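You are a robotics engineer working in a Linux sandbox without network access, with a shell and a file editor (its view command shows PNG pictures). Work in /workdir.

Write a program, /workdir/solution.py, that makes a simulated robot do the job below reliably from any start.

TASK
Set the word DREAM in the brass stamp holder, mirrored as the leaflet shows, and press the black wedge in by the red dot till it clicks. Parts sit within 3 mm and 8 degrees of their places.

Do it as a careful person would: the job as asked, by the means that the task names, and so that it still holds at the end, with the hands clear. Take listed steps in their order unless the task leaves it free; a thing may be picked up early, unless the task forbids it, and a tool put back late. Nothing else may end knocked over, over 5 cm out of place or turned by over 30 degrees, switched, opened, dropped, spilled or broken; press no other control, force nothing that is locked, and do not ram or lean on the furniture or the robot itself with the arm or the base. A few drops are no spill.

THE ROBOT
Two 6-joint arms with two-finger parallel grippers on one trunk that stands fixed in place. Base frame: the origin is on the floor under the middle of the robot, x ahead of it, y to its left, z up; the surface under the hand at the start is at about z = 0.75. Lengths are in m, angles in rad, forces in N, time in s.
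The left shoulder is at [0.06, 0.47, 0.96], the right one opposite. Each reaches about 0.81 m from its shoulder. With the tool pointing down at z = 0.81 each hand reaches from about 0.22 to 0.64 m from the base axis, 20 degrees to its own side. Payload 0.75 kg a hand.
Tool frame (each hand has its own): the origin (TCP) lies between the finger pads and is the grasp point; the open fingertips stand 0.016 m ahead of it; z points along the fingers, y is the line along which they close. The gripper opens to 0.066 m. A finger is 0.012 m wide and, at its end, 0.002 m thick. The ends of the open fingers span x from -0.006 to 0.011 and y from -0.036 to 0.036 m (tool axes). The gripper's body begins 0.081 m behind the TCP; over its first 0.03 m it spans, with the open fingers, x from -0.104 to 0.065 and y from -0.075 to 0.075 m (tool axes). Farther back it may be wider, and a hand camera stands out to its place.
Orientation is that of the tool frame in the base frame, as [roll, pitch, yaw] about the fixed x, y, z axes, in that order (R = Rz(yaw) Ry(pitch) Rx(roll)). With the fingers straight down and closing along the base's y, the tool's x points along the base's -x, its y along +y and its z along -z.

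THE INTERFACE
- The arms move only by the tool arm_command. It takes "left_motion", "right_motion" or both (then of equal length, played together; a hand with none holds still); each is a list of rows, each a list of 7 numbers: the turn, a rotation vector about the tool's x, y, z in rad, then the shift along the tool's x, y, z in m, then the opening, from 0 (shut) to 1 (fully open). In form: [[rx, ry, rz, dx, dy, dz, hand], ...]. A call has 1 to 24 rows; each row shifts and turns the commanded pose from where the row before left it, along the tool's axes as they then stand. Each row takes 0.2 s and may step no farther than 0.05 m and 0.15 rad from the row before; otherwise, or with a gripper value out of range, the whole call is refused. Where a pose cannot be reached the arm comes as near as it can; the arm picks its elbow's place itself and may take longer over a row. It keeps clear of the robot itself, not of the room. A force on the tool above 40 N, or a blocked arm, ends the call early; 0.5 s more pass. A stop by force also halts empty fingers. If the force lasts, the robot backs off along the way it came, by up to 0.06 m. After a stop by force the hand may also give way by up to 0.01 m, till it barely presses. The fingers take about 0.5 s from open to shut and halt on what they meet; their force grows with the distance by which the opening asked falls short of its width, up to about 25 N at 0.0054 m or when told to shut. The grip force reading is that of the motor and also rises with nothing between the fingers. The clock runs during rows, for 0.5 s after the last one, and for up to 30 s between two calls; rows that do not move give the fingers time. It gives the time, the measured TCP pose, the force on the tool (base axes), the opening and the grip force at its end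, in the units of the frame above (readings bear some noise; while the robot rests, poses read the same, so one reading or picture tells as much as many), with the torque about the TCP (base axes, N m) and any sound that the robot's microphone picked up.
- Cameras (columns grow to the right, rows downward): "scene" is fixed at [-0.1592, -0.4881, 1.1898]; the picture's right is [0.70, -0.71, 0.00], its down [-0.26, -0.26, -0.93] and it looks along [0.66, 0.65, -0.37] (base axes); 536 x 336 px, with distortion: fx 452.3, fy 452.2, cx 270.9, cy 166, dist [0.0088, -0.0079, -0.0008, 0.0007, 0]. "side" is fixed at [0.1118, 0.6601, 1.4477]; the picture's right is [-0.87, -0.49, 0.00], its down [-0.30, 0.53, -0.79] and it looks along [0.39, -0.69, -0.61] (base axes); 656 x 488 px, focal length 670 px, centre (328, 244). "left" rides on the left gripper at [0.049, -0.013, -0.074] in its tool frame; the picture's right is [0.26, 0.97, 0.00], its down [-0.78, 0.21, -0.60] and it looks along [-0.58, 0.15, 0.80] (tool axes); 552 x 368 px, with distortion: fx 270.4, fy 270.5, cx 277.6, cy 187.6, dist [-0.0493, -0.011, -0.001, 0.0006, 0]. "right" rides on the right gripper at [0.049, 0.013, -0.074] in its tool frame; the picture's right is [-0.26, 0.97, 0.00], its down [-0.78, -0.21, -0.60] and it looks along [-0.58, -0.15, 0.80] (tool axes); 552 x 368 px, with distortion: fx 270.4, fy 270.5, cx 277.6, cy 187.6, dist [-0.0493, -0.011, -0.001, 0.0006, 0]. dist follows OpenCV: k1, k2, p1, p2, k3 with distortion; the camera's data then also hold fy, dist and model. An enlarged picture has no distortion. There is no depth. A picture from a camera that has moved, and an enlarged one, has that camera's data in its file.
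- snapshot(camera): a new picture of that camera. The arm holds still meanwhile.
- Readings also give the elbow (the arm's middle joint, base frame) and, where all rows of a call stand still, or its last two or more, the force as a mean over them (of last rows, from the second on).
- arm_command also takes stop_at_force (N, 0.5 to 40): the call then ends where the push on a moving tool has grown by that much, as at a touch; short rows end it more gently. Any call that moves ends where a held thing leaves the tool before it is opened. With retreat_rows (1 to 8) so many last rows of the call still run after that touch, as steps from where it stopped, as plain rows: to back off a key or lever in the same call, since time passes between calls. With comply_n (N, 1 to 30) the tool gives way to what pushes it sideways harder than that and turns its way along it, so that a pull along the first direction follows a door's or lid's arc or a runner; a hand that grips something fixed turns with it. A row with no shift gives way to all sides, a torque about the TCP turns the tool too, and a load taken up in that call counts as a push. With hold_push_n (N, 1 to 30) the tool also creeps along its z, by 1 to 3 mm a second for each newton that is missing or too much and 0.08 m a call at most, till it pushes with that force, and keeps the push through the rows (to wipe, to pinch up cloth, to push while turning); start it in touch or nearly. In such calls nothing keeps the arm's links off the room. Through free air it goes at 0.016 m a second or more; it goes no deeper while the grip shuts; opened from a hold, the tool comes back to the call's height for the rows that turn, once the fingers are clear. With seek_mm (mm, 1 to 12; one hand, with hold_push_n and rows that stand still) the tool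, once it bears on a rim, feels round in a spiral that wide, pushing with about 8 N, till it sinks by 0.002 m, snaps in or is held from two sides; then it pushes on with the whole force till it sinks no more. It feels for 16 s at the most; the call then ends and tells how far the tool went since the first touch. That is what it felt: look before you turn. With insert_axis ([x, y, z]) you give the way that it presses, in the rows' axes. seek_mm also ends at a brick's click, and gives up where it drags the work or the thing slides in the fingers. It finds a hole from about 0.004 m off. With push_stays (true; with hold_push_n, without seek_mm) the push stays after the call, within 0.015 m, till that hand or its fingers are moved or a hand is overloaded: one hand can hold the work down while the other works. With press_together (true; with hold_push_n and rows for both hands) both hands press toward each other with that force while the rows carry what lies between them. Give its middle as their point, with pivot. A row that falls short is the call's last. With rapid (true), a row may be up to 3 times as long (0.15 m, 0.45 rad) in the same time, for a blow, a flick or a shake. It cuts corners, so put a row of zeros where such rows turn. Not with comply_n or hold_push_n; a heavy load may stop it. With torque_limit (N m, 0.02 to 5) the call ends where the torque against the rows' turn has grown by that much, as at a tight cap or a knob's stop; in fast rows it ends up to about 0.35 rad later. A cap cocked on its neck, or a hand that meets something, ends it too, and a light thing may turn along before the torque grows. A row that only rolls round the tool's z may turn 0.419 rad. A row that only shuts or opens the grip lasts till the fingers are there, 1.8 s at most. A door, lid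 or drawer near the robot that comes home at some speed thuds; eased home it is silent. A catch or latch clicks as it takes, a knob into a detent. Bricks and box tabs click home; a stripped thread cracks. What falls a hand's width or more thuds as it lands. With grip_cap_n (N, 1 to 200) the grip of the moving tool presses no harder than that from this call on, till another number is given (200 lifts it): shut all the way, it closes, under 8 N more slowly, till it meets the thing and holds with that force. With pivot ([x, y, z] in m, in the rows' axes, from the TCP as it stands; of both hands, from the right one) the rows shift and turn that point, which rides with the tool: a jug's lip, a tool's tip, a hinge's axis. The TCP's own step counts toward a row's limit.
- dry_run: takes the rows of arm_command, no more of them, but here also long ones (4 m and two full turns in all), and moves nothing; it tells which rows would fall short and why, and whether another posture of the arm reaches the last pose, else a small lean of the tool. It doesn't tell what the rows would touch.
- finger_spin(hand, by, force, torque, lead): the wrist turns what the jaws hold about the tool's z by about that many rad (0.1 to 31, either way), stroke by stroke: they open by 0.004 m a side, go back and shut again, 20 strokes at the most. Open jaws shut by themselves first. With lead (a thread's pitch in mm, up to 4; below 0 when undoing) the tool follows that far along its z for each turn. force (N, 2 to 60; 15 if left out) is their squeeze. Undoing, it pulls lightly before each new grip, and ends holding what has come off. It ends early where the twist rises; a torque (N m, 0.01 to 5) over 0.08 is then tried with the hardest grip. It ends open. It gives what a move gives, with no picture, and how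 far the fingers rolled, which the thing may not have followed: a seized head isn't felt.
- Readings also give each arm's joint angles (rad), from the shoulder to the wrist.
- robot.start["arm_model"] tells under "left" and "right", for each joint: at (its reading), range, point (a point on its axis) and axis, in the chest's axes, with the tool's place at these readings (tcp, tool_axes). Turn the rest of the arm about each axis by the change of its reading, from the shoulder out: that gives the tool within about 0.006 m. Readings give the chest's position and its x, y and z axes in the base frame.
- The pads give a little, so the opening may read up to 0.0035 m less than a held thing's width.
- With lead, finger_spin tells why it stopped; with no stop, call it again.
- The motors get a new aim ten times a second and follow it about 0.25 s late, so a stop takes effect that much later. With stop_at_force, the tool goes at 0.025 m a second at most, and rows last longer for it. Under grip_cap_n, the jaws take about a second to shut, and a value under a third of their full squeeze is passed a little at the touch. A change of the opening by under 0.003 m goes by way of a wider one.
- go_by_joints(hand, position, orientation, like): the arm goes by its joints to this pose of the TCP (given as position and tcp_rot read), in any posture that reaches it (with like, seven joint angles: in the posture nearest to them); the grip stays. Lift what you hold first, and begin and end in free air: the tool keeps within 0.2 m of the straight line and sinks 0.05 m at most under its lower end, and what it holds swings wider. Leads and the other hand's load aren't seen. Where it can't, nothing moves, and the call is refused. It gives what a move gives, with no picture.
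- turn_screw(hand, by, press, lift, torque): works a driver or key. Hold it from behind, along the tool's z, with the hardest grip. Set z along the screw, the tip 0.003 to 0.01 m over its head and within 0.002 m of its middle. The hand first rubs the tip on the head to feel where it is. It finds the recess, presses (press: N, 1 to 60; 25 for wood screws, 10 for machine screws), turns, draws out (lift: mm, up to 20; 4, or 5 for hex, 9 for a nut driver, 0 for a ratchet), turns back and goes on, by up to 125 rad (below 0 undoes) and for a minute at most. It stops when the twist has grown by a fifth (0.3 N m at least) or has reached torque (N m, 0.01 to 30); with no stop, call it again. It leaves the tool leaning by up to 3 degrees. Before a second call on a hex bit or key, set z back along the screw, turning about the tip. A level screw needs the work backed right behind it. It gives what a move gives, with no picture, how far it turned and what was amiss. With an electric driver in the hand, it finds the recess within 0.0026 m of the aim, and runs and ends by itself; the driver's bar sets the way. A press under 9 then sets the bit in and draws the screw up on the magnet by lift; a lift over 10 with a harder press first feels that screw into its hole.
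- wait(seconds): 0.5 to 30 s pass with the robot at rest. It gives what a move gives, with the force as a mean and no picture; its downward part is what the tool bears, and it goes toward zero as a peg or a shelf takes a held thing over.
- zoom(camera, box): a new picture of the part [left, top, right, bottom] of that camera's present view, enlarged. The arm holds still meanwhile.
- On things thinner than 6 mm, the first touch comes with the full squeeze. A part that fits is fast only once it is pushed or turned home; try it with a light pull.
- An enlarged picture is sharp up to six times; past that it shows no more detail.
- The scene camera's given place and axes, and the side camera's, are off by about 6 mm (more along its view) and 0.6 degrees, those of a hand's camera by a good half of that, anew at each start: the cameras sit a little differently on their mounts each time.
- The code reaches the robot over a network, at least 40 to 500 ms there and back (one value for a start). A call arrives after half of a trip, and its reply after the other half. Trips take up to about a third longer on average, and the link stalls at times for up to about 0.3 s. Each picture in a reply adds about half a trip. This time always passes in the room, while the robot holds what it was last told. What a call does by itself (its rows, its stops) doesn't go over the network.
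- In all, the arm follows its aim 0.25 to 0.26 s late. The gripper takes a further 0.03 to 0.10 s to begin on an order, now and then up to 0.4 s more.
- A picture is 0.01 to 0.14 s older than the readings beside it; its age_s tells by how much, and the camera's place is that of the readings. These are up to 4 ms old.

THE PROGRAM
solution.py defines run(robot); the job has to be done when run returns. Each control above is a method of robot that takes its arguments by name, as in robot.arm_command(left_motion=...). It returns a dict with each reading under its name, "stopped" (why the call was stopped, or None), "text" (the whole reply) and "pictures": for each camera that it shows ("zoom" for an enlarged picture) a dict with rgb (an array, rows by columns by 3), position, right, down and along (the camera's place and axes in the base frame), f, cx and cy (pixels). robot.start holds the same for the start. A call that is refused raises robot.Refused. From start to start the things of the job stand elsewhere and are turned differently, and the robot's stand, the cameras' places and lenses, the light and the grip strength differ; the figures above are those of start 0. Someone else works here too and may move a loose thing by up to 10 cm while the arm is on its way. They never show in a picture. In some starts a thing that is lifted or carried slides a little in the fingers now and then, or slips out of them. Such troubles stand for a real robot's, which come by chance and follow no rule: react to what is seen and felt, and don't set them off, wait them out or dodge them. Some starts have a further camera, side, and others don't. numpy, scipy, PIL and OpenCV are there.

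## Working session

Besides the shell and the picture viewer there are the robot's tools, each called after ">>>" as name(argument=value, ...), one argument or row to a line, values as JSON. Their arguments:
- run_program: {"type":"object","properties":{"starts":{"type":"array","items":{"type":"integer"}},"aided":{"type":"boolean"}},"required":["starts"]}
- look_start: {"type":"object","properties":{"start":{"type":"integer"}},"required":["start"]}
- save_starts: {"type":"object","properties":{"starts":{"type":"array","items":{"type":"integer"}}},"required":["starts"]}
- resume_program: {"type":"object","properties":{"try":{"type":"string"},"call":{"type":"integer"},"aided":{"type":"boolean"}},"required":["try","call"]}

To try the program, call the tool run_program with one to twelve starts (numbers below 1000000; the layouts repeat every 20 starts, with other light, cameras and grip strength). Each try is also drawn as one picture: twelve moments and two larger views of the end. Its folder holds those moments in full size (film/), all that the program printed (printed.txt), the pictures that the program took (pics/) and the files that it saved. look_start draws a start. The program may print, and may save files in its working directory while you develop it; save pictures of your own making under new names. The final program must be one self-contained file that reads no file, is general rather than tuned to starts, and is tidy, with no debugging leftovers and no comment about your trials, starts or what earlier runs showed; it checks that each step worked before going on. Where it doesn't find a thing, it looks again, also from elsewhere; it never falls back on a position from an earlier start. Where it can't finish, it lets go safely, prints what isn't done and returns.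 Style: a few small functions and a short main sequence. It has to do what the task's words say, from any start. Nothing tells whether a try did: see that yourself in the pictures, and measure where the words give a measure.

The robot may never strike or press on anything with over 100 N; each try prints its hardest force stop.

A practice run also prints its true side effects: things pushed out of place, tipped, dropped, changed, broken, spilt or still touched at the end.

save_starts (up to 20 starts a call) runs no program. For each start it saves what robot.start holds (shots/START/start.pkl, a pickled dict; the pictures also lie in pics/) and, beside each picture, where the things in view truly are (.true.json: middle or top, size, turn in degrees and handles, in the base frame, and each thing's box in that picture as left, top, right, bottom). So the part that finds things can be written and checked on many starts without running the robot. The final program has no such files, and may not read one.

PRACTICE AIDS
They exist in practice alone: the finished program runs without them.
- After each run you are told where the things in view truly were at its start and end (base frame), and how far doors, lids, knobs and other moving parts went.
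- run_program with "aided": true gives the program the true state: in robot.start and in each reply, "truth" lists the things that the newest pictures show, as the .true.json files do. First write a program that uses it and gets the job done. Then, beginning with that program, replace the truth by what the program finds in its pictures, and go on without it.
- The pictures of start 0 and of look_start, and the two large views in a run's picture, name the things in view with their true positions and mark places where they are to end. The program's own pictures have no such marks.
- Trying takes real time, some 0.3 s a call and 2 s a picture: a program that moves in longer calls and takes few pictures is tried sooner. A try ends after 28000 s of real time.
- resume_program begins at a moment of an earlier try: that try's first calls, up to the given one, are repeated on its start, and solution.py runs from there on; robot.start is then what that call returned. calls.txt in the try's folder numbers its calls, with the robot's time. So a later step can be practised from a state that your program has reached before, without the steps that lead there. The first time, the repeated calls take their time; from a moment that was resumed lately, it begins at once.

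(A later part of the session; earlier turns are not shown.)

```bash
cd /workdir; cat > solution.py <<'E'
import numpy as np
def run(robot):
    for cam,box in [('side',[0,50,300,380]),('side',[20,180,140,270]),('side',[120,130,240,220]),('side',[140,180,280,290]),('side',[50,230,190,340]),('side',[270,240,400,335]),('scene',[290,55,500,230]),('scene',[295,185,385,250]),('scene',[330,130,450,210]),('left',[130,130,250,210]),('left',[90,220,300,368]),('right',[290,230,440,330])]:
        r=robot.zoom(camera=cam,box=box)
        p=r['pictures']['zoom']
        print(cam,box,{k:(v.shape if k=='rgb' else v) for k,v in p.items()}, r.get('time_s'), list(r))
E
python3 - <<'E'
from PIL import Image
for cam in ['scene','side','left','right']:
    ims=[Image.open(f'/workdir/shots/{s}/pics/000_{cam}.png') for s in range(12)]
    print(cam,[i.size for i in ims])
    w,h=max(i.size[0] for i in ims),max(i.size[1] for i in ims)
    M=Image.new('RGB',(w*3,h*4))
    for k,i in enumerate(ims): M.paste(i,(k%3*w,k//3*h))
    M.save(f'/workdir/view/m_{cam}.png')
E
```

```text
scene [(536, 336), (536, 336), (536, 336), (536, 336), (536, 336), (536, 336), (536, 336), (536, 336), (536, 336), (536, 336), (536, 336), (536, 336)]
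side [(656, 488), (656, 488), (656, 488), (656, 488), (656, 488), (656, 488), (656, 488), (656, 488), (656, 488), (656, 488), (656, 488), (656, 488)]
left [(552, 368), (552, 368), (552, 368), (552, 368), (552, 368), (552, 368), (552, 368), (552, 368), (552, 368), (552, 368), (552, 368), (552, 368)]
right [(552, 368), (552, 368), (552, 368), (552, 368), (552, 368), (552, 368), (552, 368), (552, 368), (552, 368), (552, 368), (552, 368), (552, 368)]
```

>>> run_program(
  starts=[0],
)

```text
start 0: the program ran to its end; ended at 4 s after 12 calls; force stops 0; side effects: none; picture: runs/002_start0/film.png
truly, at the start (base frame, m): pink letter block middle [0.344, 0.025, 0.765], turned -82.0 degrees; yellow letter block middle [0.545, 0.279, 0.765], turned 24.0 degrees; green letter block middle [0.363, 0.096, 0.765], turned -74.0 degrees; blue letter block middle [0.349, -0.106, 0.765], turned -71.0 degrees; purple letter block middle [0.484, -0.105, 0.773], turned -45.0 degrees; locking wedge middle [0.415, -0.032, 0.771], turned -61.0 degrees; orange letter block middle [0.46, 0.115, 0.773], turned -90.0 degrees; red letter block middle [0.545, -0.195, 0.773], turned -90.0 degrees; brass stamp holder middle [0.505, -0.01, 0.77], turned -90.0 degrees; lettering board middle [0.505, -0.01, 0.757], turned -90.0 degrees; teal letter block middle [0.545, 0.175, 0.773], turned 90.0 degrees
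truly, at the end (base frame, m): pink letter block middle [0.344, 0.025, 0.765], turned -82.0 degrees; yellow letter block middle [0.545, 0.279, 0.765], turned 24.0 degrees; green letter block middle [0.363, 0.096, 0.765], turned -74.0 degrees; blue letter block middle [0.349, -0.106, 0.765], turned -71.0 degrees; purple letter block middle [0.484, -0.105, 0.773], turned -45.0 degrees; locking wedge middle [0.415, -0.032, 0.771], turned -61.0 degrees; orange letter block middle [0.46, 0.115, 0.773], turned -90.0 degrees; red letter block middle [0.545, -0.195, 0.773], turned -90.0 degrees; brass stamp holder middle [0.505, -0.01, 0.77], turned -90.0 degrees; lettering board middle [0.505, -0.01, 0.757], turned -90.0 degrees; teal letter block middle [0.545, 0.175, 0.773], turned 90.0 degrees
[-0.8704, -0.4924,  0.    ]), 'down': array([-0.299 ,  0.5285, -0.7946]), 'along': array([ 0.3913, -0.6916, -0.6072]), 'f': 3382.9, 'cx': 292.7, 'cy': 24.5, 'age_s': 0.099, 'rgb': (488, 656, 3)} None ['stopped', 'text', '5.05 times; it has an f, cx and cy of its own', 'pictures']
scene [290, 55, 500, 230] {'position': array([-0.1592, -0.4881,  1.1898]), 'right': array([ 0.6993, -0.7148,  0.    ]), 'down': array([-0.2637, -0.2579, -0.9295]), 'along': array([ 0.6644,  0.65  , -0.3689]), 'f': 858.0, 'cx': 33.1, 'cy': 210.2, 'age_s': 0.114, 'rgb': (332, 536, 3)} None ['stopped', 'text', '1.90 times; it has an f, cx and cy of its own', 'pictures']
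scene [295, 185, 385, 250] {'position': array([-0.1592, -0.4881,  1.1898]), 'right': array([ 0.6993, -0.7148,  0.    ]), 'down': array([-0.2637, -0.2579, -0.9295]), 'along': array([ 0.6644,  0.65  , -0.3689]), 'f': 2307.9, 'cx': -84.5, 'cy': -97.1, 'age_s': 0.082, 'rgb': (332, 536, 3)} None ['stopped', 'text', '5.10 times; it has an f, cx and cy of its own', 'pictures']
scene [330, 130, 450, 210] {'position': array([-0.1592, -0.4881,  1.1898]), 'right': array([ 0.6993, -0.7148,  0.    ]), 'down': array([-0.2637, -0.2579, -0.9295]), 'along': array([ 0.6644,  0.65  , -0.3689]), 'f': 1875.8, 'cx': -225.3, 'cy': 149.1, 'age_s': 0.06, 'rgb': (332, 536, 3)} None ['stopped', 'text', '4.15 times; it has an f, cx and cy of its own', 'pictures']
left [130, 130, 250, 210] {'position': array([0.2241, 0.0833, 1.1526]), 'right': array([-0.2526,  0.9674,  0.0172]), 'down': array([0.781 , 0.1933, 0.5938]), 'along': array([ 0.5712,  0.1634, -0.8044]), 'f': 1214.2, 'cx': 675.8, 'cy': 266.4, 'age_s': 0.024, 'rgb': (372, 552, 3)} None ['stopped', 'text', '4.49 times; it has an f, cx and cy of its own', 'pictures']
left [90, 220, 300, 368] {'position': array([0.2241, 0.0833, 1.1525]), 'right': array([-0.2526,  0.9674,  0.0172]), 'down': array([0.781 , 0.1933, 0.5938]), 'along': array([ 0.5711,  0.1634, -0.8044]), 'f': 624.1, 'cx': 481.8, 'cy': -74.9, 'age_s': 0.035, 'rgb': (372, 552, 3)} None ['stopped', 'text', '2.31 times; it has an f, cx and cy of its own', 'pictures']
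right [290, 230, 440, 330] {'position': array([ 0.2783, -0.1229,  1.1249]), 'right': array([ 0.2523,  0.9674, -0.0218]), 'down': array([ 0.7815, -0.1904,  0.5941]), 'along': array([ 0.5707, -0.167 , -0.804 ]), 'f': 950.4, 'cx': -42.9, 'cy': -149.4, 'age_s': 0.041, 'rgb': (372, 552, 3)} None ['stopped', 'text', '3.51 times; it has an f, cx and cy of its own', 'pictures']
```

```bash
cd /workdir; ls -R runs/002_start0; cat runs/002_start0/calls.txt
```

```text
runs/002_start0:
calls.txt
film
film.png
pics
printed.txt
solution.py

runs/002_start0/film:
00_0s.png
01_0s.png
02_0s.png
03_0s.png
04_0s.png
05_0s.png
06_4s.png
07_4s.png
08_4s.png
09_4s.png
10_4s.png
11_4s.png

runs/002_start0/pics:
000_left.json
000_left.png
000_right.json
000_right.png
000_scene.json
000_scene.png
000_side.json
000_side.png
001_zoom.json
001_zoom.png
002_zoom.json
002_zoom.png
003_zoom.json
003_zoom.png
004_zoom.json
004_zoom.png
005_zoom.json
005_zoom.png
006_zoom.json
006_zoom.png
007_zoom.json
007_zoom.png
008_zoom.json
008_zoom.png
009_zoom.json
009_zoom.png
010_zoom.json
010_zoom.png
011_zoom.json
011_zoom.png
012_zoom.json
012_zoom.png
1 0.2 s zoom
2 0.5 s zoom
3 0.8 s zoom
4 1.1 s zoom
5 1.4 s zoom
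6 1.7 s zoom
7 2.0 s zoom
8 2.3 s zoom
9 2.6 s zoom
10 3.0 s zoom
11 3.3 s zoom
12 3.6 s zoom
```

View /workdir/runs/002_start0/film.png

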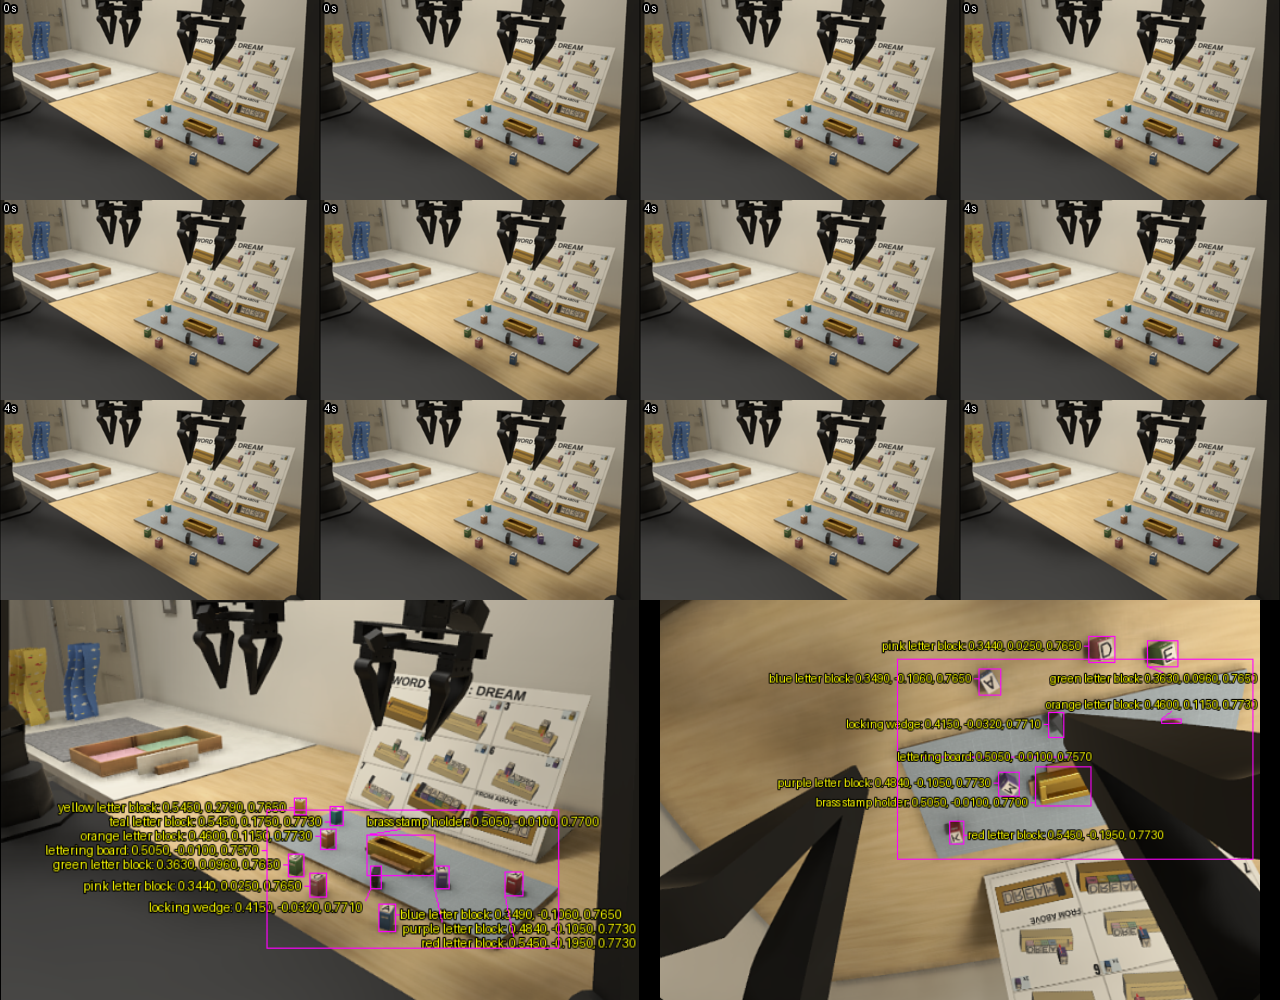

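View /workdir/view/m_scene.png

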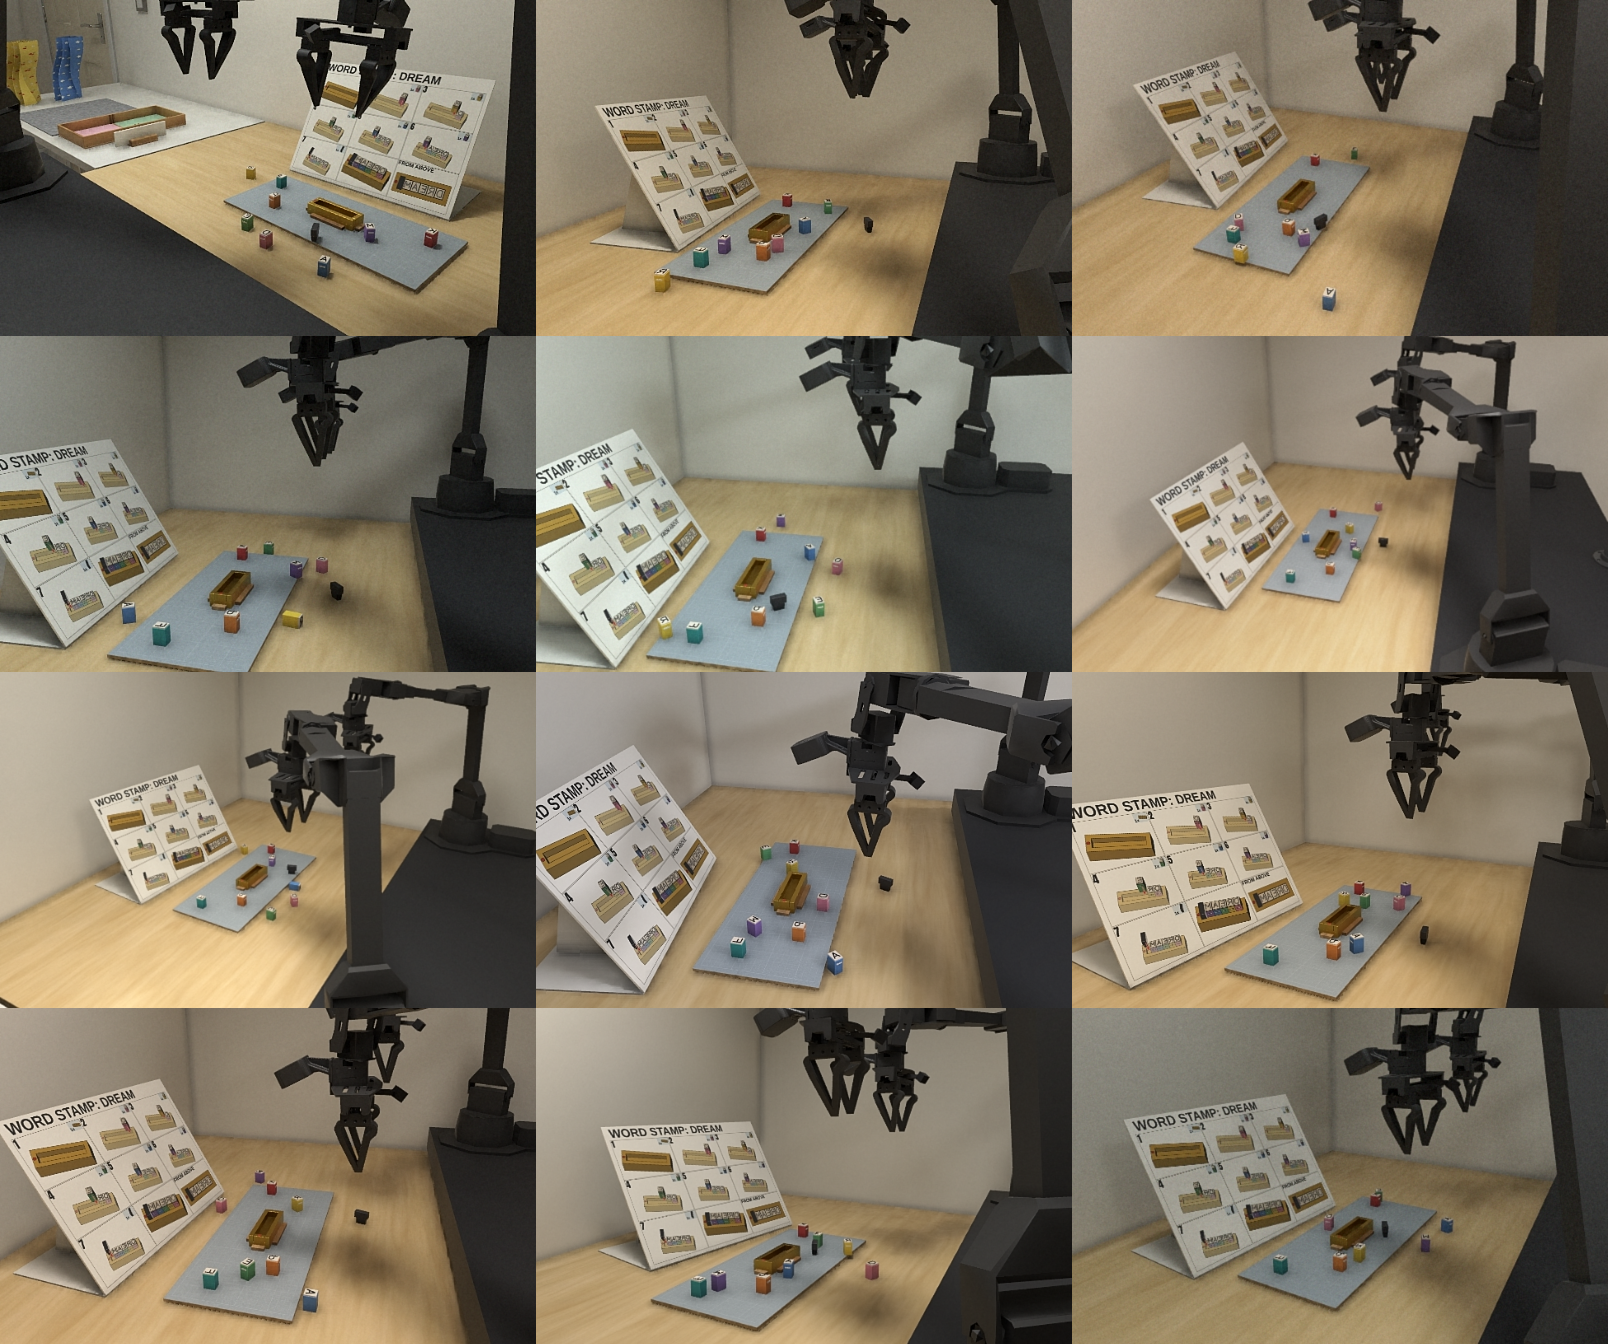

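```bash
cd /workdir; cat > dev/mont.py <<'E'
import sys
from PIL import Image, ImageDraw
def mont(files,out,cols=3,scale=1.0,label=True):
    ims=[Image.open(f).convert('RGB') for f in files]
    ims=[i.resize((int(i.size[0]*scale),int(i.size[1]*scale)),Image.LANCZOS) for i in ims]
    w,h=max(i.size[0] for i in ims),max(i.size[1] for i in ims)
    rows=(len(ims)+cols-1)//cols
    M=Image.new('RGB',(w*cols,h*rows))
    d=ImageDraw.Draw(M)
    for k,i in enumerate(ims):
        M.paste(i,(k%cols*w,k//cols*h))
        if label: d.text((k%cols*w+2,k//cols*h+2),files[k].split('/')[-1],fill=(255,255,0))
    M.save(out)
if __name__=='__main__':
    mont(sys.argv[4:],'/workdir/view/'+sys.argv[1],int(sys.argv[2]),float(sys.argv[3]))
E
python3 dev/mont.py a.png 3 1 runs/002_start0/pics/00[1-6]_zoom.png; python3 dev/mont.py b.png 3 1 runs/002_start0/pics/00[7-9]_zoom.png runs/002_start0/pics/01*_zoom.png
```

```text
(no output)
```

View /workdir/view/a.png

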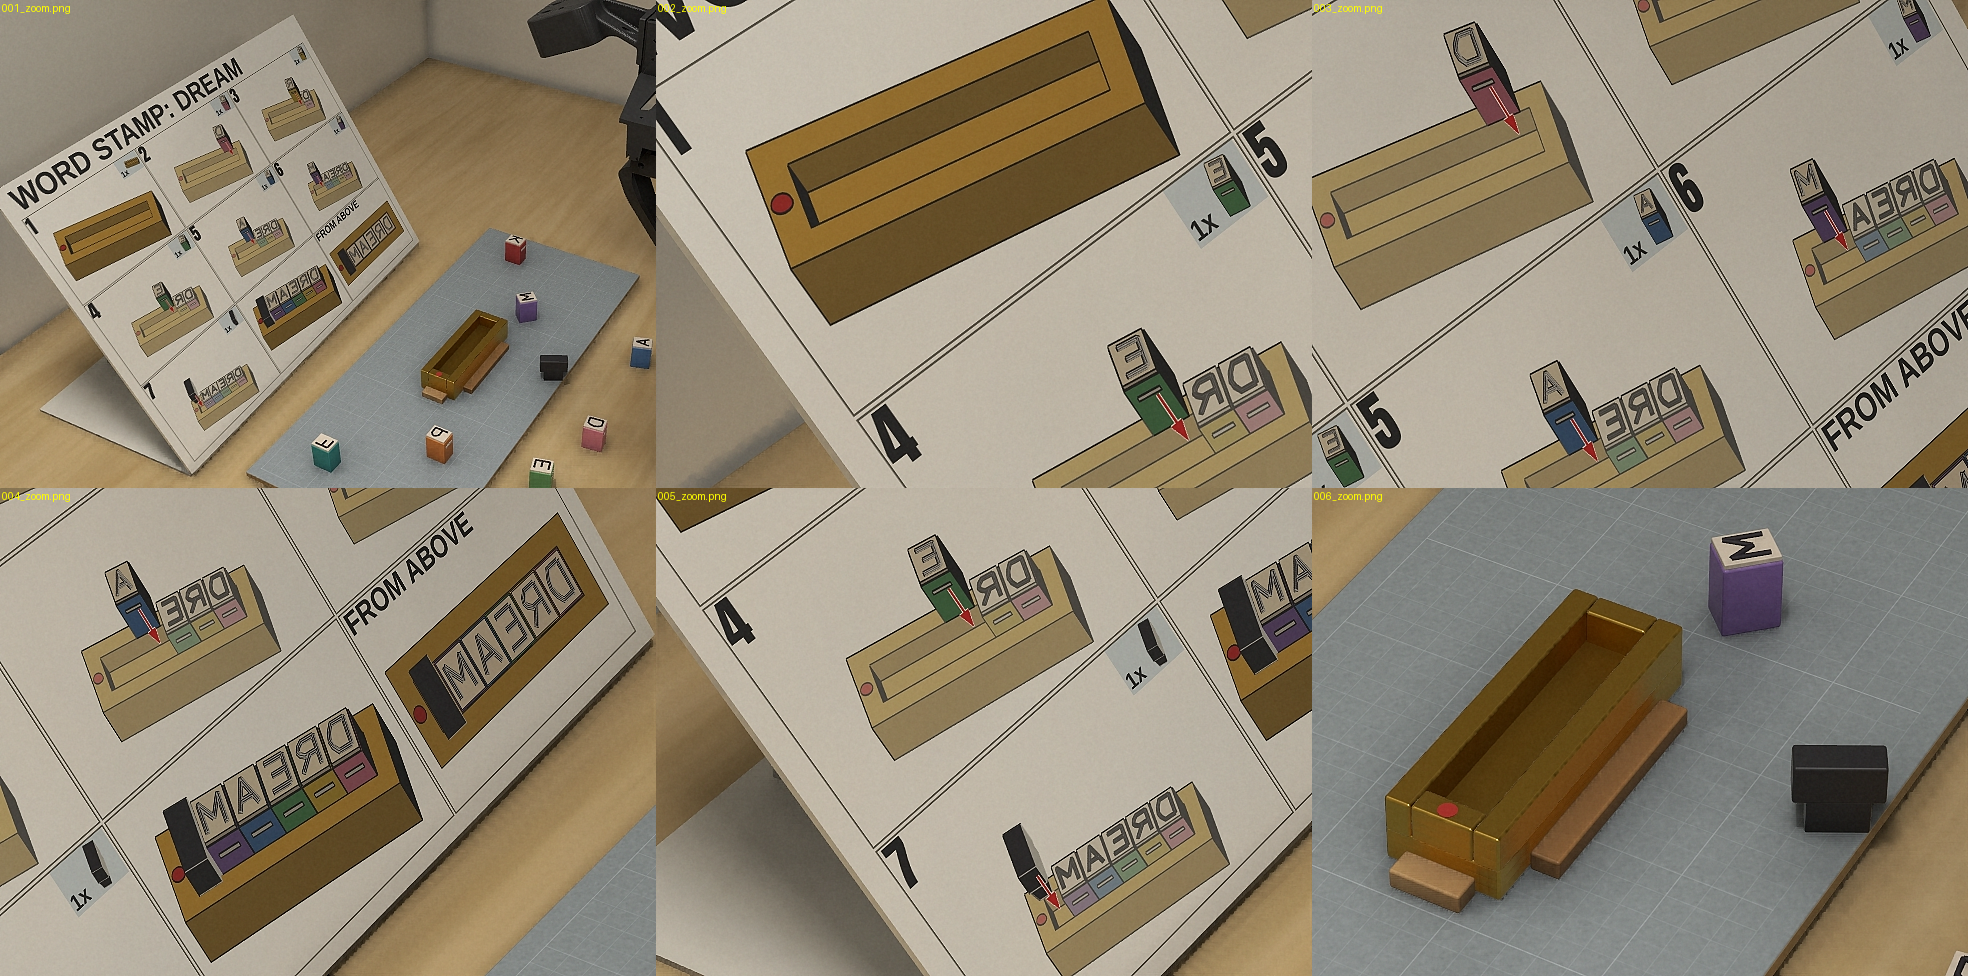

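View /workdir/view/b.png

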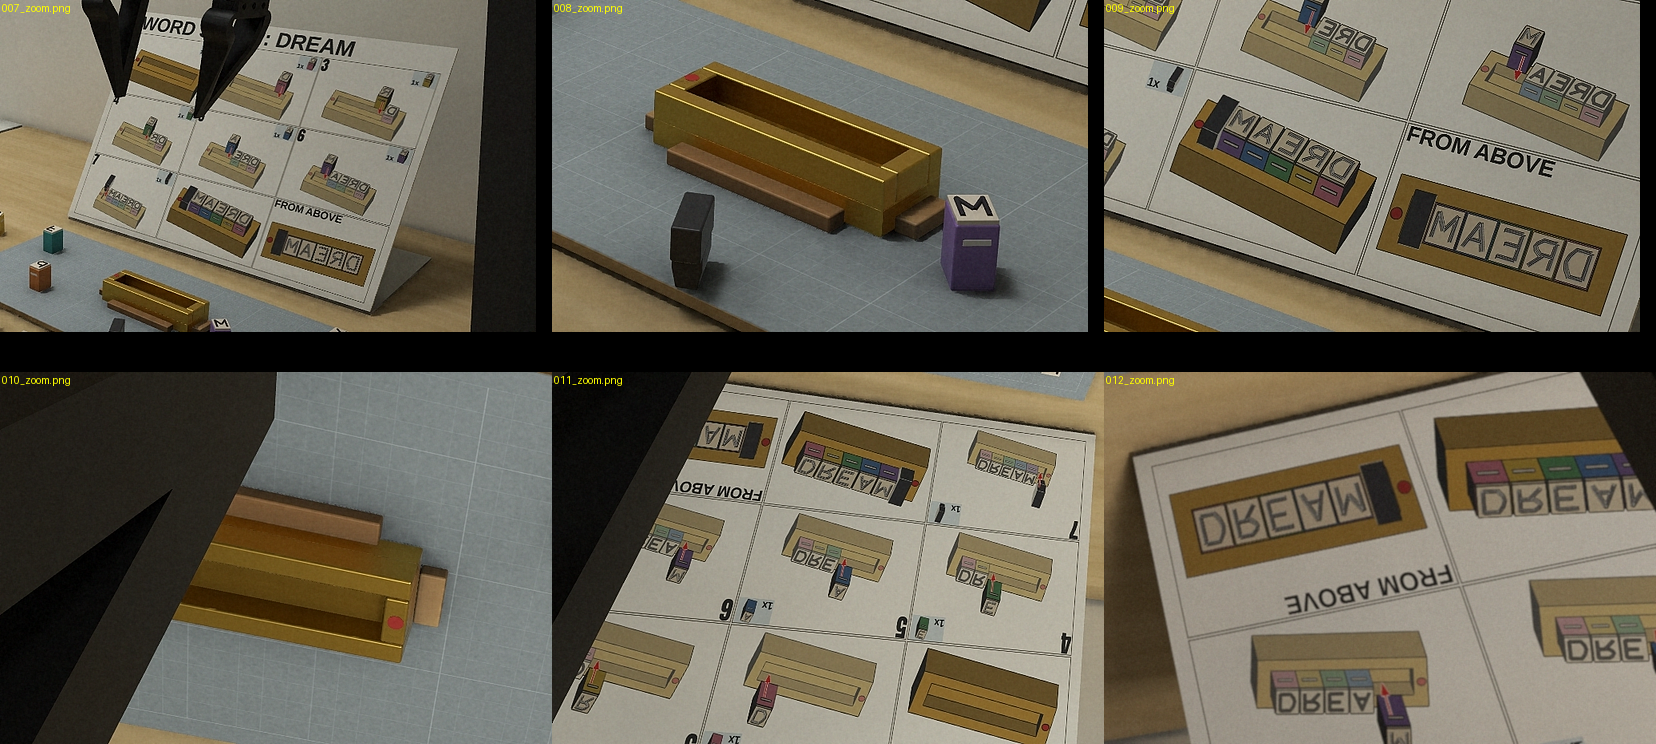

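```bash
cd /workdir; cat > dev/kin.py <<'E'
import pickle
import numpy as np
from scipy.spatial.transform import Rotation as Rot
def rv(v): return Rot.from_rotvec(v).as_matrix()
def pose(R=np.eye(3),p=(0,0,0)):
    T=np.eye(4); T[:3,:3]=R; T[:3,3]=p; return T
def read_pose(r,h): return pose(Rot.from_euler('xyz',r[h+'_tcp_rot']).as_matrix(),r[h+'_position'])
def lean(az,t):
    """tool x toward azimuth az, wrist displaced away from az by t"""
    x=np.array([np.cos(az),np.sin(az),0]); z=np.array([0,0,-1.]); y=np.cross(z,x)
    return np.c_[x,y,z]@rv([0,t,0])
def fk(start,h,q):
    m=start['arm_model'][h]; T=np.eye(4)
    for a,p,q0,qq in zip(m['axis'],m['point'],m['at'],q):
        a=np.array(a); 
        if not a.any(): continue
        R=rv(a/np.linalg.norm(a)*(qq-q0)); T=T@pose(R,np.array(p)-R@p)
    return pose(p=start['chest position'])@T@pose(Rot.from_matrix(np.array(m['tool_axes']).T).as_matrix(),m['tcp'])
class Log:
    def __init__(s,robot): s.r=robot; s.log=[]; s.start=robot.start; s.log.append(('start',{},robot.start))
    def __getattr__(s,n):
        def f(**k):
            r=getattr(s.r,n)(**k); s.log.append((n,k,r)); return r
        return f
    def save(s):
        pickle.dump([(n,k,{a:b for a,b in r.items()}) for n,k,r in s.log],open('log.pkl','wb'))
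def go(R,h,T,**k):
    return R.go_by_joints(hand=h,position=[float(v) for v in T[:3,3]],orientation=[float(v) for v in Rot.from_matrix(T[:3,:3]).as_euler('xyz')],**k)
E
cat dev/kin.py > solution.py; cat >> solution.py <<'E'
import time,os
def run(robot):
    R=Log(robot)
    print(os.getcwd(),os.listdir('.'))
    try:
        t0=time.time()
        go(R,'left',pose(lean(np.pi,0),[0.3,0.35,1.0]))
        T=pose(lean(np.pi/2,np.radians(30)),[0.505,-0.03,0.88])
        print(T)
        r=go(R,'right',T); print(r['text'],list(r), time.time()-t0)
        def show(r):
            D=np.linalg.inv(T)@read_pose(r,'right')
            print(r['time_s'],np.round(read_pose(r,'right')[:3,3]-T[:3,3],4),np.round(D[:3,3],4),np.round(Rot.from_matrix(D[:3,:3]).as_rotvec(),3),r['right_joint angles'],r['right_contact_force'],list(r.get('pictures',{})),round(time.time()-t0,1))
        show(r)
        show(R.wait(seconds=2))
        for c in ('right','scene','side'): R.snapshot(camera=c)
        print(time.time()-t0)
        r=R.arm_command(right_motion=[[0,0,0,0,0,0,1]]); print(r['text']); show(r)
        for ax in range(3):
            for d in [1,1,1,1,1,-1,-1,-1,-1,-1]:
                row=[0]*6+[1]; row[3+ax]=d*0.002
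                T=T@pose(p=row[3:6])
                show(R.arm_command(right_motion=[row]))
        print(R.dry_run(right_motion=[[0,0,0,0.2,0,0,1]])['text'])
        show(R.arm_command(right_motion=[[0,0,0,0,0,0,0.3]]))
        R.snapshot(camera='right')
        show(R.arm_command(right_motion=[[0,0,0,0,0,0,0.0]]))
        R.snapshot(camera='right')
    finally:
        R.save()
E
```

```text
(no output)
```

>>> run_program(
  starts=[0],
  aided=true,
)

```text
start 0: the program ran to its end; ended at 39 s after 42 calls; force stops 0; side effects: none; picture: runs/003_start0/film.png
truly, at the start (base frame, m): pink letter block middle [0.344, 0.025, 0.765], turned -82.0 degrees; yellow letter block middle [0.545, 0.279, 0.765], turned 24.0 degrees; green letter block middle [0.363, 0.096, 0.765], turned -74.0 degrees; blue letter block middle [0.349, -0.106, 0.765], turned -71.0 degrees; purple letter block middle [0.484, -0.105, 0.773], turned -45.0 degrees; locking wedge middle [0.415, -0.032, 0.771], turned -61.0 degrees; orange letter block middle [0.46, 0.115, 0.773], turned -90.0 degrees; red letter block middle [0.545, -0.195, 0.773], turned -90.0 degrees; brass stamp holder middle [0.505, -0.01, 0.77], turned -90.0 degrees; lettering board middle [0.505, -0.01, 0.757], turned -90.0 degrees; teal letter block middle [0.545, 0.175, 0.773], turned 90.0 degrees
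truly, at the end (base frame, m): pink letter block middle [0.344, 0.025, 0.765], turned -82.0 degrees; yellow letter block middle [0.545, 0.279, 0.765], turned 24.0 degrees; green letter block middle [0.363, 0.096, 0.765], turned -74.0 degrees; blue letter block middle [0.349, -0.106, 0.765], turned -71.0 degrees; purple letter block middle [0.484, -0.105, 0.773], turned -45.0 degrees; locking wedge middle [0.415, -0.032, 0.771], turned -61.0 degrees; brass stamp holder middle [0.505, -0.01, 0.77], turned -90.0 degrees; lettering board middle [0.505, -0.01, 0.757], turned -90.0 degrees; orange letter block middle [0.46, 0.115, 0.773], turned -90.0 degrees; red letter block middle [0.545, -0.195, 0.773], turned -90.0 degrees; teal letter block middle [0.545, 0.175, 0.773], turned 90.0 degrees; stamp leaflet middle [0.753, 0.039, 0.883], turned -87.0 degrees
115, 2.07] [3.0, 2.3, 0.3] [] 18.6
24.7 [-0.0019 -0.003  -0.0223] [-0.0137 -0.0019  0.0178] [ 0.025 -0.027  0.016] [0.648, 0.911, 0.0, 0.873, 0.457, 1.107, 2.07] [4.1, 3.2, -0.1] [] 19.2
25.6 [-0.002  -0.0047 -0.0272] [-0.0177 -0.002   0.0212] [ 0.028 -0.032  0.022] [0.648, 0.909, 0.0, 0.892, 0.459, 1.098, 2.07] [6.2, 4.7, -0.1] [] 19.8
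26.5 [-0.0012 -0.0057 -0.0263] [-0.0181 -0.0012  0.0199] [ 0.027 -0.032  0.023] [0.648, 0.899, 0.0, 0.909, 0.461, 1.089, 2.068] [6.0, 3.5, -2.2] [] 20.4
27.4 [-0.0013 -0.0061 -0.0246] [-0.0176 -0.0013  0.0182] [ 0.026 -0.03   0.023] [0.649, 0.899, 0.0, 0.909, 0.461, 1.087, 2.068] [4.6, 3.9, -1.4] [] 21.0
28.4 [-0.0013 -0.0066 -0.0226] [-0.017  -0.0013  0.0163] [ 0.024 -0.029  0.023] [0.649, 0.899, 0.0, 0.911, 0.461, 1.086, 2.068] [3.9, 2.7, -0.1] [] 21.6
29.3 [-0.0017 -0.007  -0.0205] [-0.0163 -0.0017  0.0143] [ 0.025 -0.029  0.022] [0.651, 0.899, 0.0, 0.909, 0.461, 1.086, 2.068] [-0.8, -0.4, 0.0] [] 22.7
30.2 [-0.0013 -0.0067 -0.0175] [-0.0145 -0.0013  0.0118] [ 0.022 -0.026  0.019] [0.653, 0.899, 0.0, 0.906, 0.461, 1.086, 2.068] [-3.4, -2.9, -1.0] [] 23.2
31.1 [-0.0015 -0.0066 -0.0152] [-0.0133 -0.0015  0.0099] [ 0.02  -0.026  0.017] [0.654, 0.899, 0.0, 0.904, 0.461, 1.082, 2.068] [-3.6, -1.4, 0.5] [] 23.8
32.0 [-0.0017 -0.0051 -0.0168] [-0.0128 -0.0017  0.012 ] [ 0.021 -0.024  0.016] [0.654, 0.899, 0.0, 0.904, 0.461, 1.082, 2.068] [-0.8, -0.6, -0.5] [] 24.4
32.9 [-0.0019 -0.0042 -0.0188] [-0.013  -0.0019  0.0142] [ 0.021 -0.024  0.016] [0.654, 0.899, 0.0, 0.904, 0.461, 1.082, 2.068] [1.2, 0.9, -0.6] [] 25.1
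33.8 [-0.0021 -0.0033 -0.0205] [-0.0131 -0.0021  0.0161] [ 0.021 -0.026  0.015] [0.654, 0.899, 0.0, 0.904, 0.461, 1.084, 2.068] [3.5, 3.4, -1.5] [] 25.6
34.7 [-0.0027 -0.0026 -0.0221] [-0.0133 -0.0027  0.0178] [ 0.024 -0.027  0.016] [0.654, 0.897, 0.0, 0.904, 0.461, 1.087, 2.068] [3.6, 2.5, -2.2] [] 26.6
35.6 [-0.0039 -0.0023 -0.026 ] [-0.015  -0.0039  0.0214] [ 0.029 -0.031  0.017] [0.654, 0.897, 0.0, 0.911, 0.461, 1.087, 2.068] [5.6, 5.9, -1.1] [] 27.2
right hand would fall short: row 1 (row 1: joint 2 at its end (1 is at the shoulder); short by 0.139 m and 0.0 rad; no clear posture reaches the last pose from here)
37.1 [-0.004  -0.0023 -0.0258] [-0.0149 -0.004   0.0212] [ 0.028 -0.029  0.019] [0.654, 0.897, 0.0, 0.911, 0.463, 1.087, 2.068] [5.2, 4.8, -1.0] [] 28.0
38.6 [-0.0041 -0.0024 -0.0256] [-0.0149 -0.0041  0.021 ] [ 0.028 -0.029  0.019] [0.654, 0.895, 0.0, 0.913, 0.463, 1.087, 2.068] [5.0, 3.7, -0.7] [] 29.4
```

```bash
cd /workdir; d=$(ls -d runs/* | tail -1); ls $d $d/pics; cat $d/printed.txt
```

```text
runs/003_start0:
calls.txt
film
film.png
log.pkl
pics
printed.txt
solution.py

runs/003_start0/pics:
000_left.json
000_left.png
000_right.json
000_right.png
000_scene.json
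000_scene.png
000_side.json
000_side.png
005_right.json
005_right.png
006_scene.json
006_scene.png
007_side.json
007_side.png
046_right.json
046_right.png
048_right.json
048_right.png
/workdir/runs/003_start0 ['.link', 'solution.py', 'printed.txt', 'pics']
[[ 5.30287619e-17  1.00000000e+00  3.06161700e-17  5.05000000e-01]
 [ 8.66025404e-01 -6.12323400e-17  5.00000000e-01 -3.00000000e-02]
 [ 5.00000000e-01  0.00000000e+00 -8.66025404e-01  8.80000000e-01]
 [ 0.00000000e+00  0.00000000e+00  0.00000000e+00  1.00000000e+00]]
time_s: 3.6
left_position: [0.2993, 0.3485, 0.9952]
left_tcp_rot: [3.131, -0.016, 3.142]
left_contact_force: [2.4, -1.3, 1.0]
left_moment: [0.01, 0.05, 0.03]
left_finger_gap: 0.066
left_grasp_force: 0.0
left_joint angles: [0.473, -0.26, 0.0, 2.068, -0.003, 1.353, 0.471]
left_elbow: [0.0431, 0.4791, 1.2649]
right_position: [0.5002, -0.0338, 0.8665]
right_tcp_rot: [-3.119, -0.496, 1.571]
right_contact_force: [-5.6, -3.2, -0.4]
right_moment: [-0.04, 0.03, 0.05]
right_finger_gap: 0.066
right_grasp_force: 0.1
right_joint angles: [0.654, 0.871, 0.0, 0.92, 0.457, 1.096, 2.058]
right_elbow: [0.2732, -0.3068, 1.1081]
chest position: [-0.0, 0.0002, 0.96]
chest axes: [[1.0, 0.0, 0.0], [0.0, 1.0, 0.0], [0.0, 0.0, 1.0]] ['stopped', 'text', 'time_s', 'left_position', 'left_tcp_rot', 'left_contact_force', 'left_moment', 'left_finger_gap', 'left_grasp_force', 'left_joint angles', 'left_elbow', 'right_position', 'right_tcp_rot', 'right_contact_force', 'right_moment', 'right_finger_gap', 'right_grasp_force', 'right_joint angles', 'right_elbow', 'chest position', 'chest axes', 'truth', 'pictures'] 2.321915864944458
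3.6 [-0.0048 -0.0038 -0.0135] [-0.01   -0.0048  0.0098] [ 0.023 -0.028  0.   ] [0.654, 0.871, 0.0, 0.92, 0.457, 1.096, 2.058] [-5.6, -3.2, -0.4] [] 2.3
6.3 [-0.004  -0.0032 -0.0131] [-0.0093 -0.004   0.0097] [ 0.023 -0.025  0.   ] [0.654, 0.873, 0.0, 0.916, 0.459, 1.096, 2.058] [-3.6, -3.4, -0.2] [] 3.8
6.493926525115967
time_s: 8.2
left_position: [0.299, 0.3491, 0.9949]
left_tcp_rot: [3.129, -0.016, 3.14]
left_contact_force: [1.3, -1.6, 0.5]
left_mean force: [1.95, -1.41, 0.6]
left_moment: [-0.01, 0.02, 0.04]
left_finger_gap: 0.066
left_grasp_force: 0.0
left_joint angles: [0.469, -0.26, 0.0, 2.07, -0.003, 1.353, 0.468]
left_elbow: [0.0421, 0.4791, 1.2648]
right_position: [0.5013, -0.0331, 0.8669]
right_tcp_rot: [-3.119, -0.499, 1.571]
right_contact_force: [-4.9, -3.0, 0.7]
right_mean force: [-4.05, -3.5, 0.32]
right_moment: [-0.03, 0.03, 0.09]
right_finger_gap: 0.066
right_grasp_force: 0.0
right_joint angles: [0.653, 0.874, 0.0, 0.916, 0.459, 1.096, 2.058]
right_elbow: [0.2729, -0.307, 1.1067]
right joints allow a turn about the tool's z of: [0.873, -5.061]
chest position: [-0.0, 0.0002, 0.96]
chest axes: [[1.0, 0.0, 0.0], [0.0, 1.0, 0.0], [0.0, 0.0, 1.0]]
8.2 [-0.0037 -0.0031 -0.0131] [-0.0092 -0.0037  0.0098] [ 0.023 -0.025  0.   ] [0.653, 0.874, 0.0, 0.916, 0.459, 1.096, 2.058] [-4.9, -3.0, 0.7] [] 7.1
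9.1 [-0.0036 -0.0047 -0.014 ] [-0.0111 -0.0036  0.0098] [ 0.023 -0.025  0.004] [0.653, 0.874, 0.0, 0.915, 0.459, 1.096, 2.061] [-5.2, -4.3, -0.3] [] 7.7
10.1 [-0.0023 -0.005  -0.0124] [-0.0105 -0.0023  0.0083] [ 0.018 -0.02   0.008] [0.653, 0.878, 0.0, 0.899, 0.459, 1.103, 2.07] [-4.7, -4.4, 0.2] [] 8.3
11.0 [-0.0009 -0.0055 -0.0132] [-0.0114 -0.0009  0.0087] [ 0.02  -0.02   0.009] [0.654, 0.888, 0.0, 0.88, 0.456, 1.112, 2.077] [-5.4, -5.0, -0.2] [] 8.8
11.9 [-0.0013 -0.0052 -0.0131] [-0.0111 -0.0013  0.0087] [ 0.02  -0.021  0.008] [0.658, 0.89, 0.0, 0.869, 0.454, 1.117, 2.084] [-5.2, -3.9, -0.2] [] 9.5
12.9 [-0.0027 -0.0047 -0.0128] [-0.0104 -0.0027  0.0088] [ 0.02  -0.021  0.008] [0.661, 0.894, 0.0, 0.862, 0.452, 1.119, 2.091] [-4.2, -4.2, -0.5] [] 10.5
13.8 [-0.0017 -0.0021 -0.0124] [-0.008  -0.0017  0.0097] [ 0.018 -0.02   0.008] [0.661, 0.897, 0.0, 0.855, 0.452, 1.119, 2.091] [0.3, -0.9, 0.4] [] 11.0
14.7 [-0.0024 -0.001  -0.0136] [-0.0077 -0.0024  0.0113] [ 0.018 -0.023  0.008] [0.661, 0.897, 0.0, 0.864, 0.452, 1.115, 2.087] [2.9, 2.5, 0.6] [] 11.6
15.6 [-0.0044 -0.0009 -0.0175] [-0.0095 -0.0044  0.0147] [ 0.026 -0.026  0.006] [0.661, 0.897, 0.0, 0.88, 0.454, 1.108, 2.08] [4.4, 2.8, -0.9] [] 12.3
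16.5 [-0.0053  0.0002 -0.02  ] [-0.0099 -0.0053  0.0174] [ 0.027 -0.027  0.008] [0.661, 0.895, 0.0, 0.892, 0.456, 1.101, 2.075] [3.8, 2.9, 0.3] [] 12.9
17.4 [-0.0046  0.0001 -0.0204] [-0.0101 -0.0046  0.0177] [ 0.028 -0.027  0.008] [0.658, 0.895, 0.0, 0.897, 0.457, 1.098, 2.07] [4.0, 3.4, -0.6] [] 13.6
18.3 [-0.0061 -0.0012 -0.021 ] [-0.0115 -0.0061  0.0176] [ 0.031 -0.029  0.01 ] [0.656, 0.895, 0.0, 0.897, 0.459, 1.101, 2.07] [-2.2, -2.0, -1.2] [] 14.5
19.2 [-0.0075 -0.0018 -0.0198] [-0.0115 -0.0075  0.0162] [ 0.031 -0.029  0.011] [0.654, 0.895, 0.0, 0.894, 0.459, 1.105, 2.07] [-3.5, -2.2, -0.5] [] 15.1
20.1 [-0.0063 -0.001  -0.0139] [-0.0078 -0.0063  0.0115] [ 0.024 -0.023  0.006] [0.651, 0.895, 0.0, 0.876, 0.459, 1.114, 2.07] [-5.1, -2.9, 0.4] [] 15.7
21.1 [-0.0055 -0.001  -0.0132] [-0.0075 -0.0055  0.0109] [ 0.024 -0.021  0.004] [0.649, 0.904, 0.0, 0.857, 0.459, 1.122, 2.07] [-5.4, -4.6, 0.1] [] 16.3
22.0 [-0.0068 -0.0009 -0.0133] [-0.0074 -0.0068  0.0111] [ 0.025 -0.021  0.004] [0.648, 0.909, 0.0, 0.848, 0.459, 1.126, 2.07] [-5.2, -3.9, -0.1] [] 17.0
22.9 [-0.0038 -0.0004 -0.0133] [-0.007  -0.0038  0.0113] [ 0.021 -0.019  0.004] [0.648, 0.911, 0.0, 0.845, 0.457, 1.126, 2.07] [0.8, 0.4, 1.5] [] 17.6
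23.8 [-0.0027 -0.0015 -0.0177] [-0.0101 -0.0027  0.0146] [ 0.023 -0.022  0.009] [0.648, 0.911, 0.0, 0.859, 0.457, 1.115, 2.07] [3.0, 2.3, 0.3] [] 18.6
24.7 [-0.0019 -0.003  -0.0223] [-0.0137 -0.0019  0.0178] [ 0.025 -0.027  0.016] [0.648, 0.911, 0.0, 0.873, 0.457, 1.107, 2.07] [4.1, 3.2, -0.1] [] 19.2
25.6 [-0.002  -0.0047 -0.0272] [-0.0177 -0.002   0.0212] [ 0.028 -0.032  0.022] [0.648, 0.909, 0.0, 0.892, 0.459, 1.098, 2.07] [6.2, 4.7, -0.1] [] 19.8
26.5 [-0.0012 -0.0057 -0.0263] [-0.0181 -0.0012  0.0199] [ 0.027 -0.032  0.023] [0.648, 0.899, 0.0, 0.909, 0.461, 1.089, 2.068] [6.0, 3.5, -2.2] [] 20.4
27.4 [-0.0013 -0.0061 -0.0246] [-0.0176 -0.0013  0.0182] [ 0.026 -0.03   0.023] [0.649, 0.899, 0.0, 0.909, 0.461, 1.087, 2.068] [4.6, 3.9, -1.4] [] 21.0
28.4 [-0.0013 -0.0066 -0.0226] [-0.017  -0.0013  0.0163] [ 0.024 -0.029  0.023] [0.649, 0.899, 0.0, 0.911, 0.461, 1.086, 2.068] [3.9, 2.7, -0.1] [] 21.6
29.3 [-0.0017 -0.007  -0.0205] [-0.0163 -0.0017  0.0143] [ 0.025 -0.029  0.022] [0.651, 0.899, 0.0, 0.909, 0.461, 1.086, 2.068] [-0.8, -0.4, 0.0] [] 22.7
30.2 [-0.0013 -0.0067 -0.0175] [-0.0145 -0.0013  0.0118] [ 0.022 -0.026  0.019] [0.653, 0.899, 0.0, 0.906, 0.461, 1.086, 2.068] [-3.4, -2.9, -1.0] [] 23.2
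31.1 [-0.0015 -0.0066 -0.0152] [-0.0133 -0.0015  0.0099] [ 0.02  -0.026  0.017] [0.654, 0.899, 0.0, 0.904, 0.461, 1.082, 2.068] [-3.6, -1.4, 0.5] [] 23.8
32.0 [-0.0017 -0.0051 -0.0168] [-0.0128 -0.0017  0.012 ] [ 0.021 -0.024  0.016] [0.654, 0.899, 0.0, 0.904, 0.461, 1.082, 2.068] [-0.8, -0.6, -0.5] [] 24.4
32.9 [-0.0019 -0.0042 -0.0188] [-0.013  -0.0019  0.0142] [ 0.021 -0.024  0.016] [0.654, 0.899, 0.0, 0.904, 0.461, 1.082, 2.068] [1.2, 0.9, -0.6] [] 25.1
33.8 [-0.0021 -0.0033 -0.0205] [-0.0131 -0.0021  0.0161] [ 0.021 -0.026  0.015] [0.654, 0.899, 0.0, 0.904, 0.461, 1.084, 2.068] [3.5, 3.4, -1.5] [] 25.6
34.7 [-0.0027 -0.0026 -0.0221] [-0.0133 -0.0027  0.0178] [ 0.024 -0.027  0.016] [0.654, 0.897, 0.0, 0.904, 0.461, 1.087, 2.068] [3.6, 2.5, -2.2] [] 26.6
35.6 [-0.0039 -0.0023 -0.026 ] [-0.015  -0.0039  0.0214] [ 0.029 -0.031  0.017] [0.654, 0.897, 0.0, 0.911, 0.461, 1.087, 2.068] [5.6, 5.9, -1.1] [] 27.2
right hand would fall short: row 1 (row 1: joint 2 at its end (1 is at the shoulder); short by 0.139 m and 0.0 rad; no clear posture reaches the last pose from here)
37.1 [-0.004  -0.0023 -0.0258] [-0.0149 -0.004   0.0212] [ 0.028 -0.029  0.019] [0.654, 0.897, 0.0, 0.911, 0.463, 1.087, 2.068] [5.2, 4.8, -1.0] [] 28.0
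38.6 [-0.0041 -0.0024 -0.0256] [-0.0149 -0.0041  0.021 ] [ 0.028 -0.029  0.019] [0.654, 0.895, 0.0, 0.913, 0.463, 1.087, 2.068] [5.0, 3.7, -0.7] [] 29.4
```

```bash
cd /workdir; d=runs/003_start0/pics; python3 dev/mont.py a.png 3 1 $d/005_right.png $d/046_right.png $d/048_right.png $d/006_scene.png $d/007_side.png
```

```text
(no output)
```

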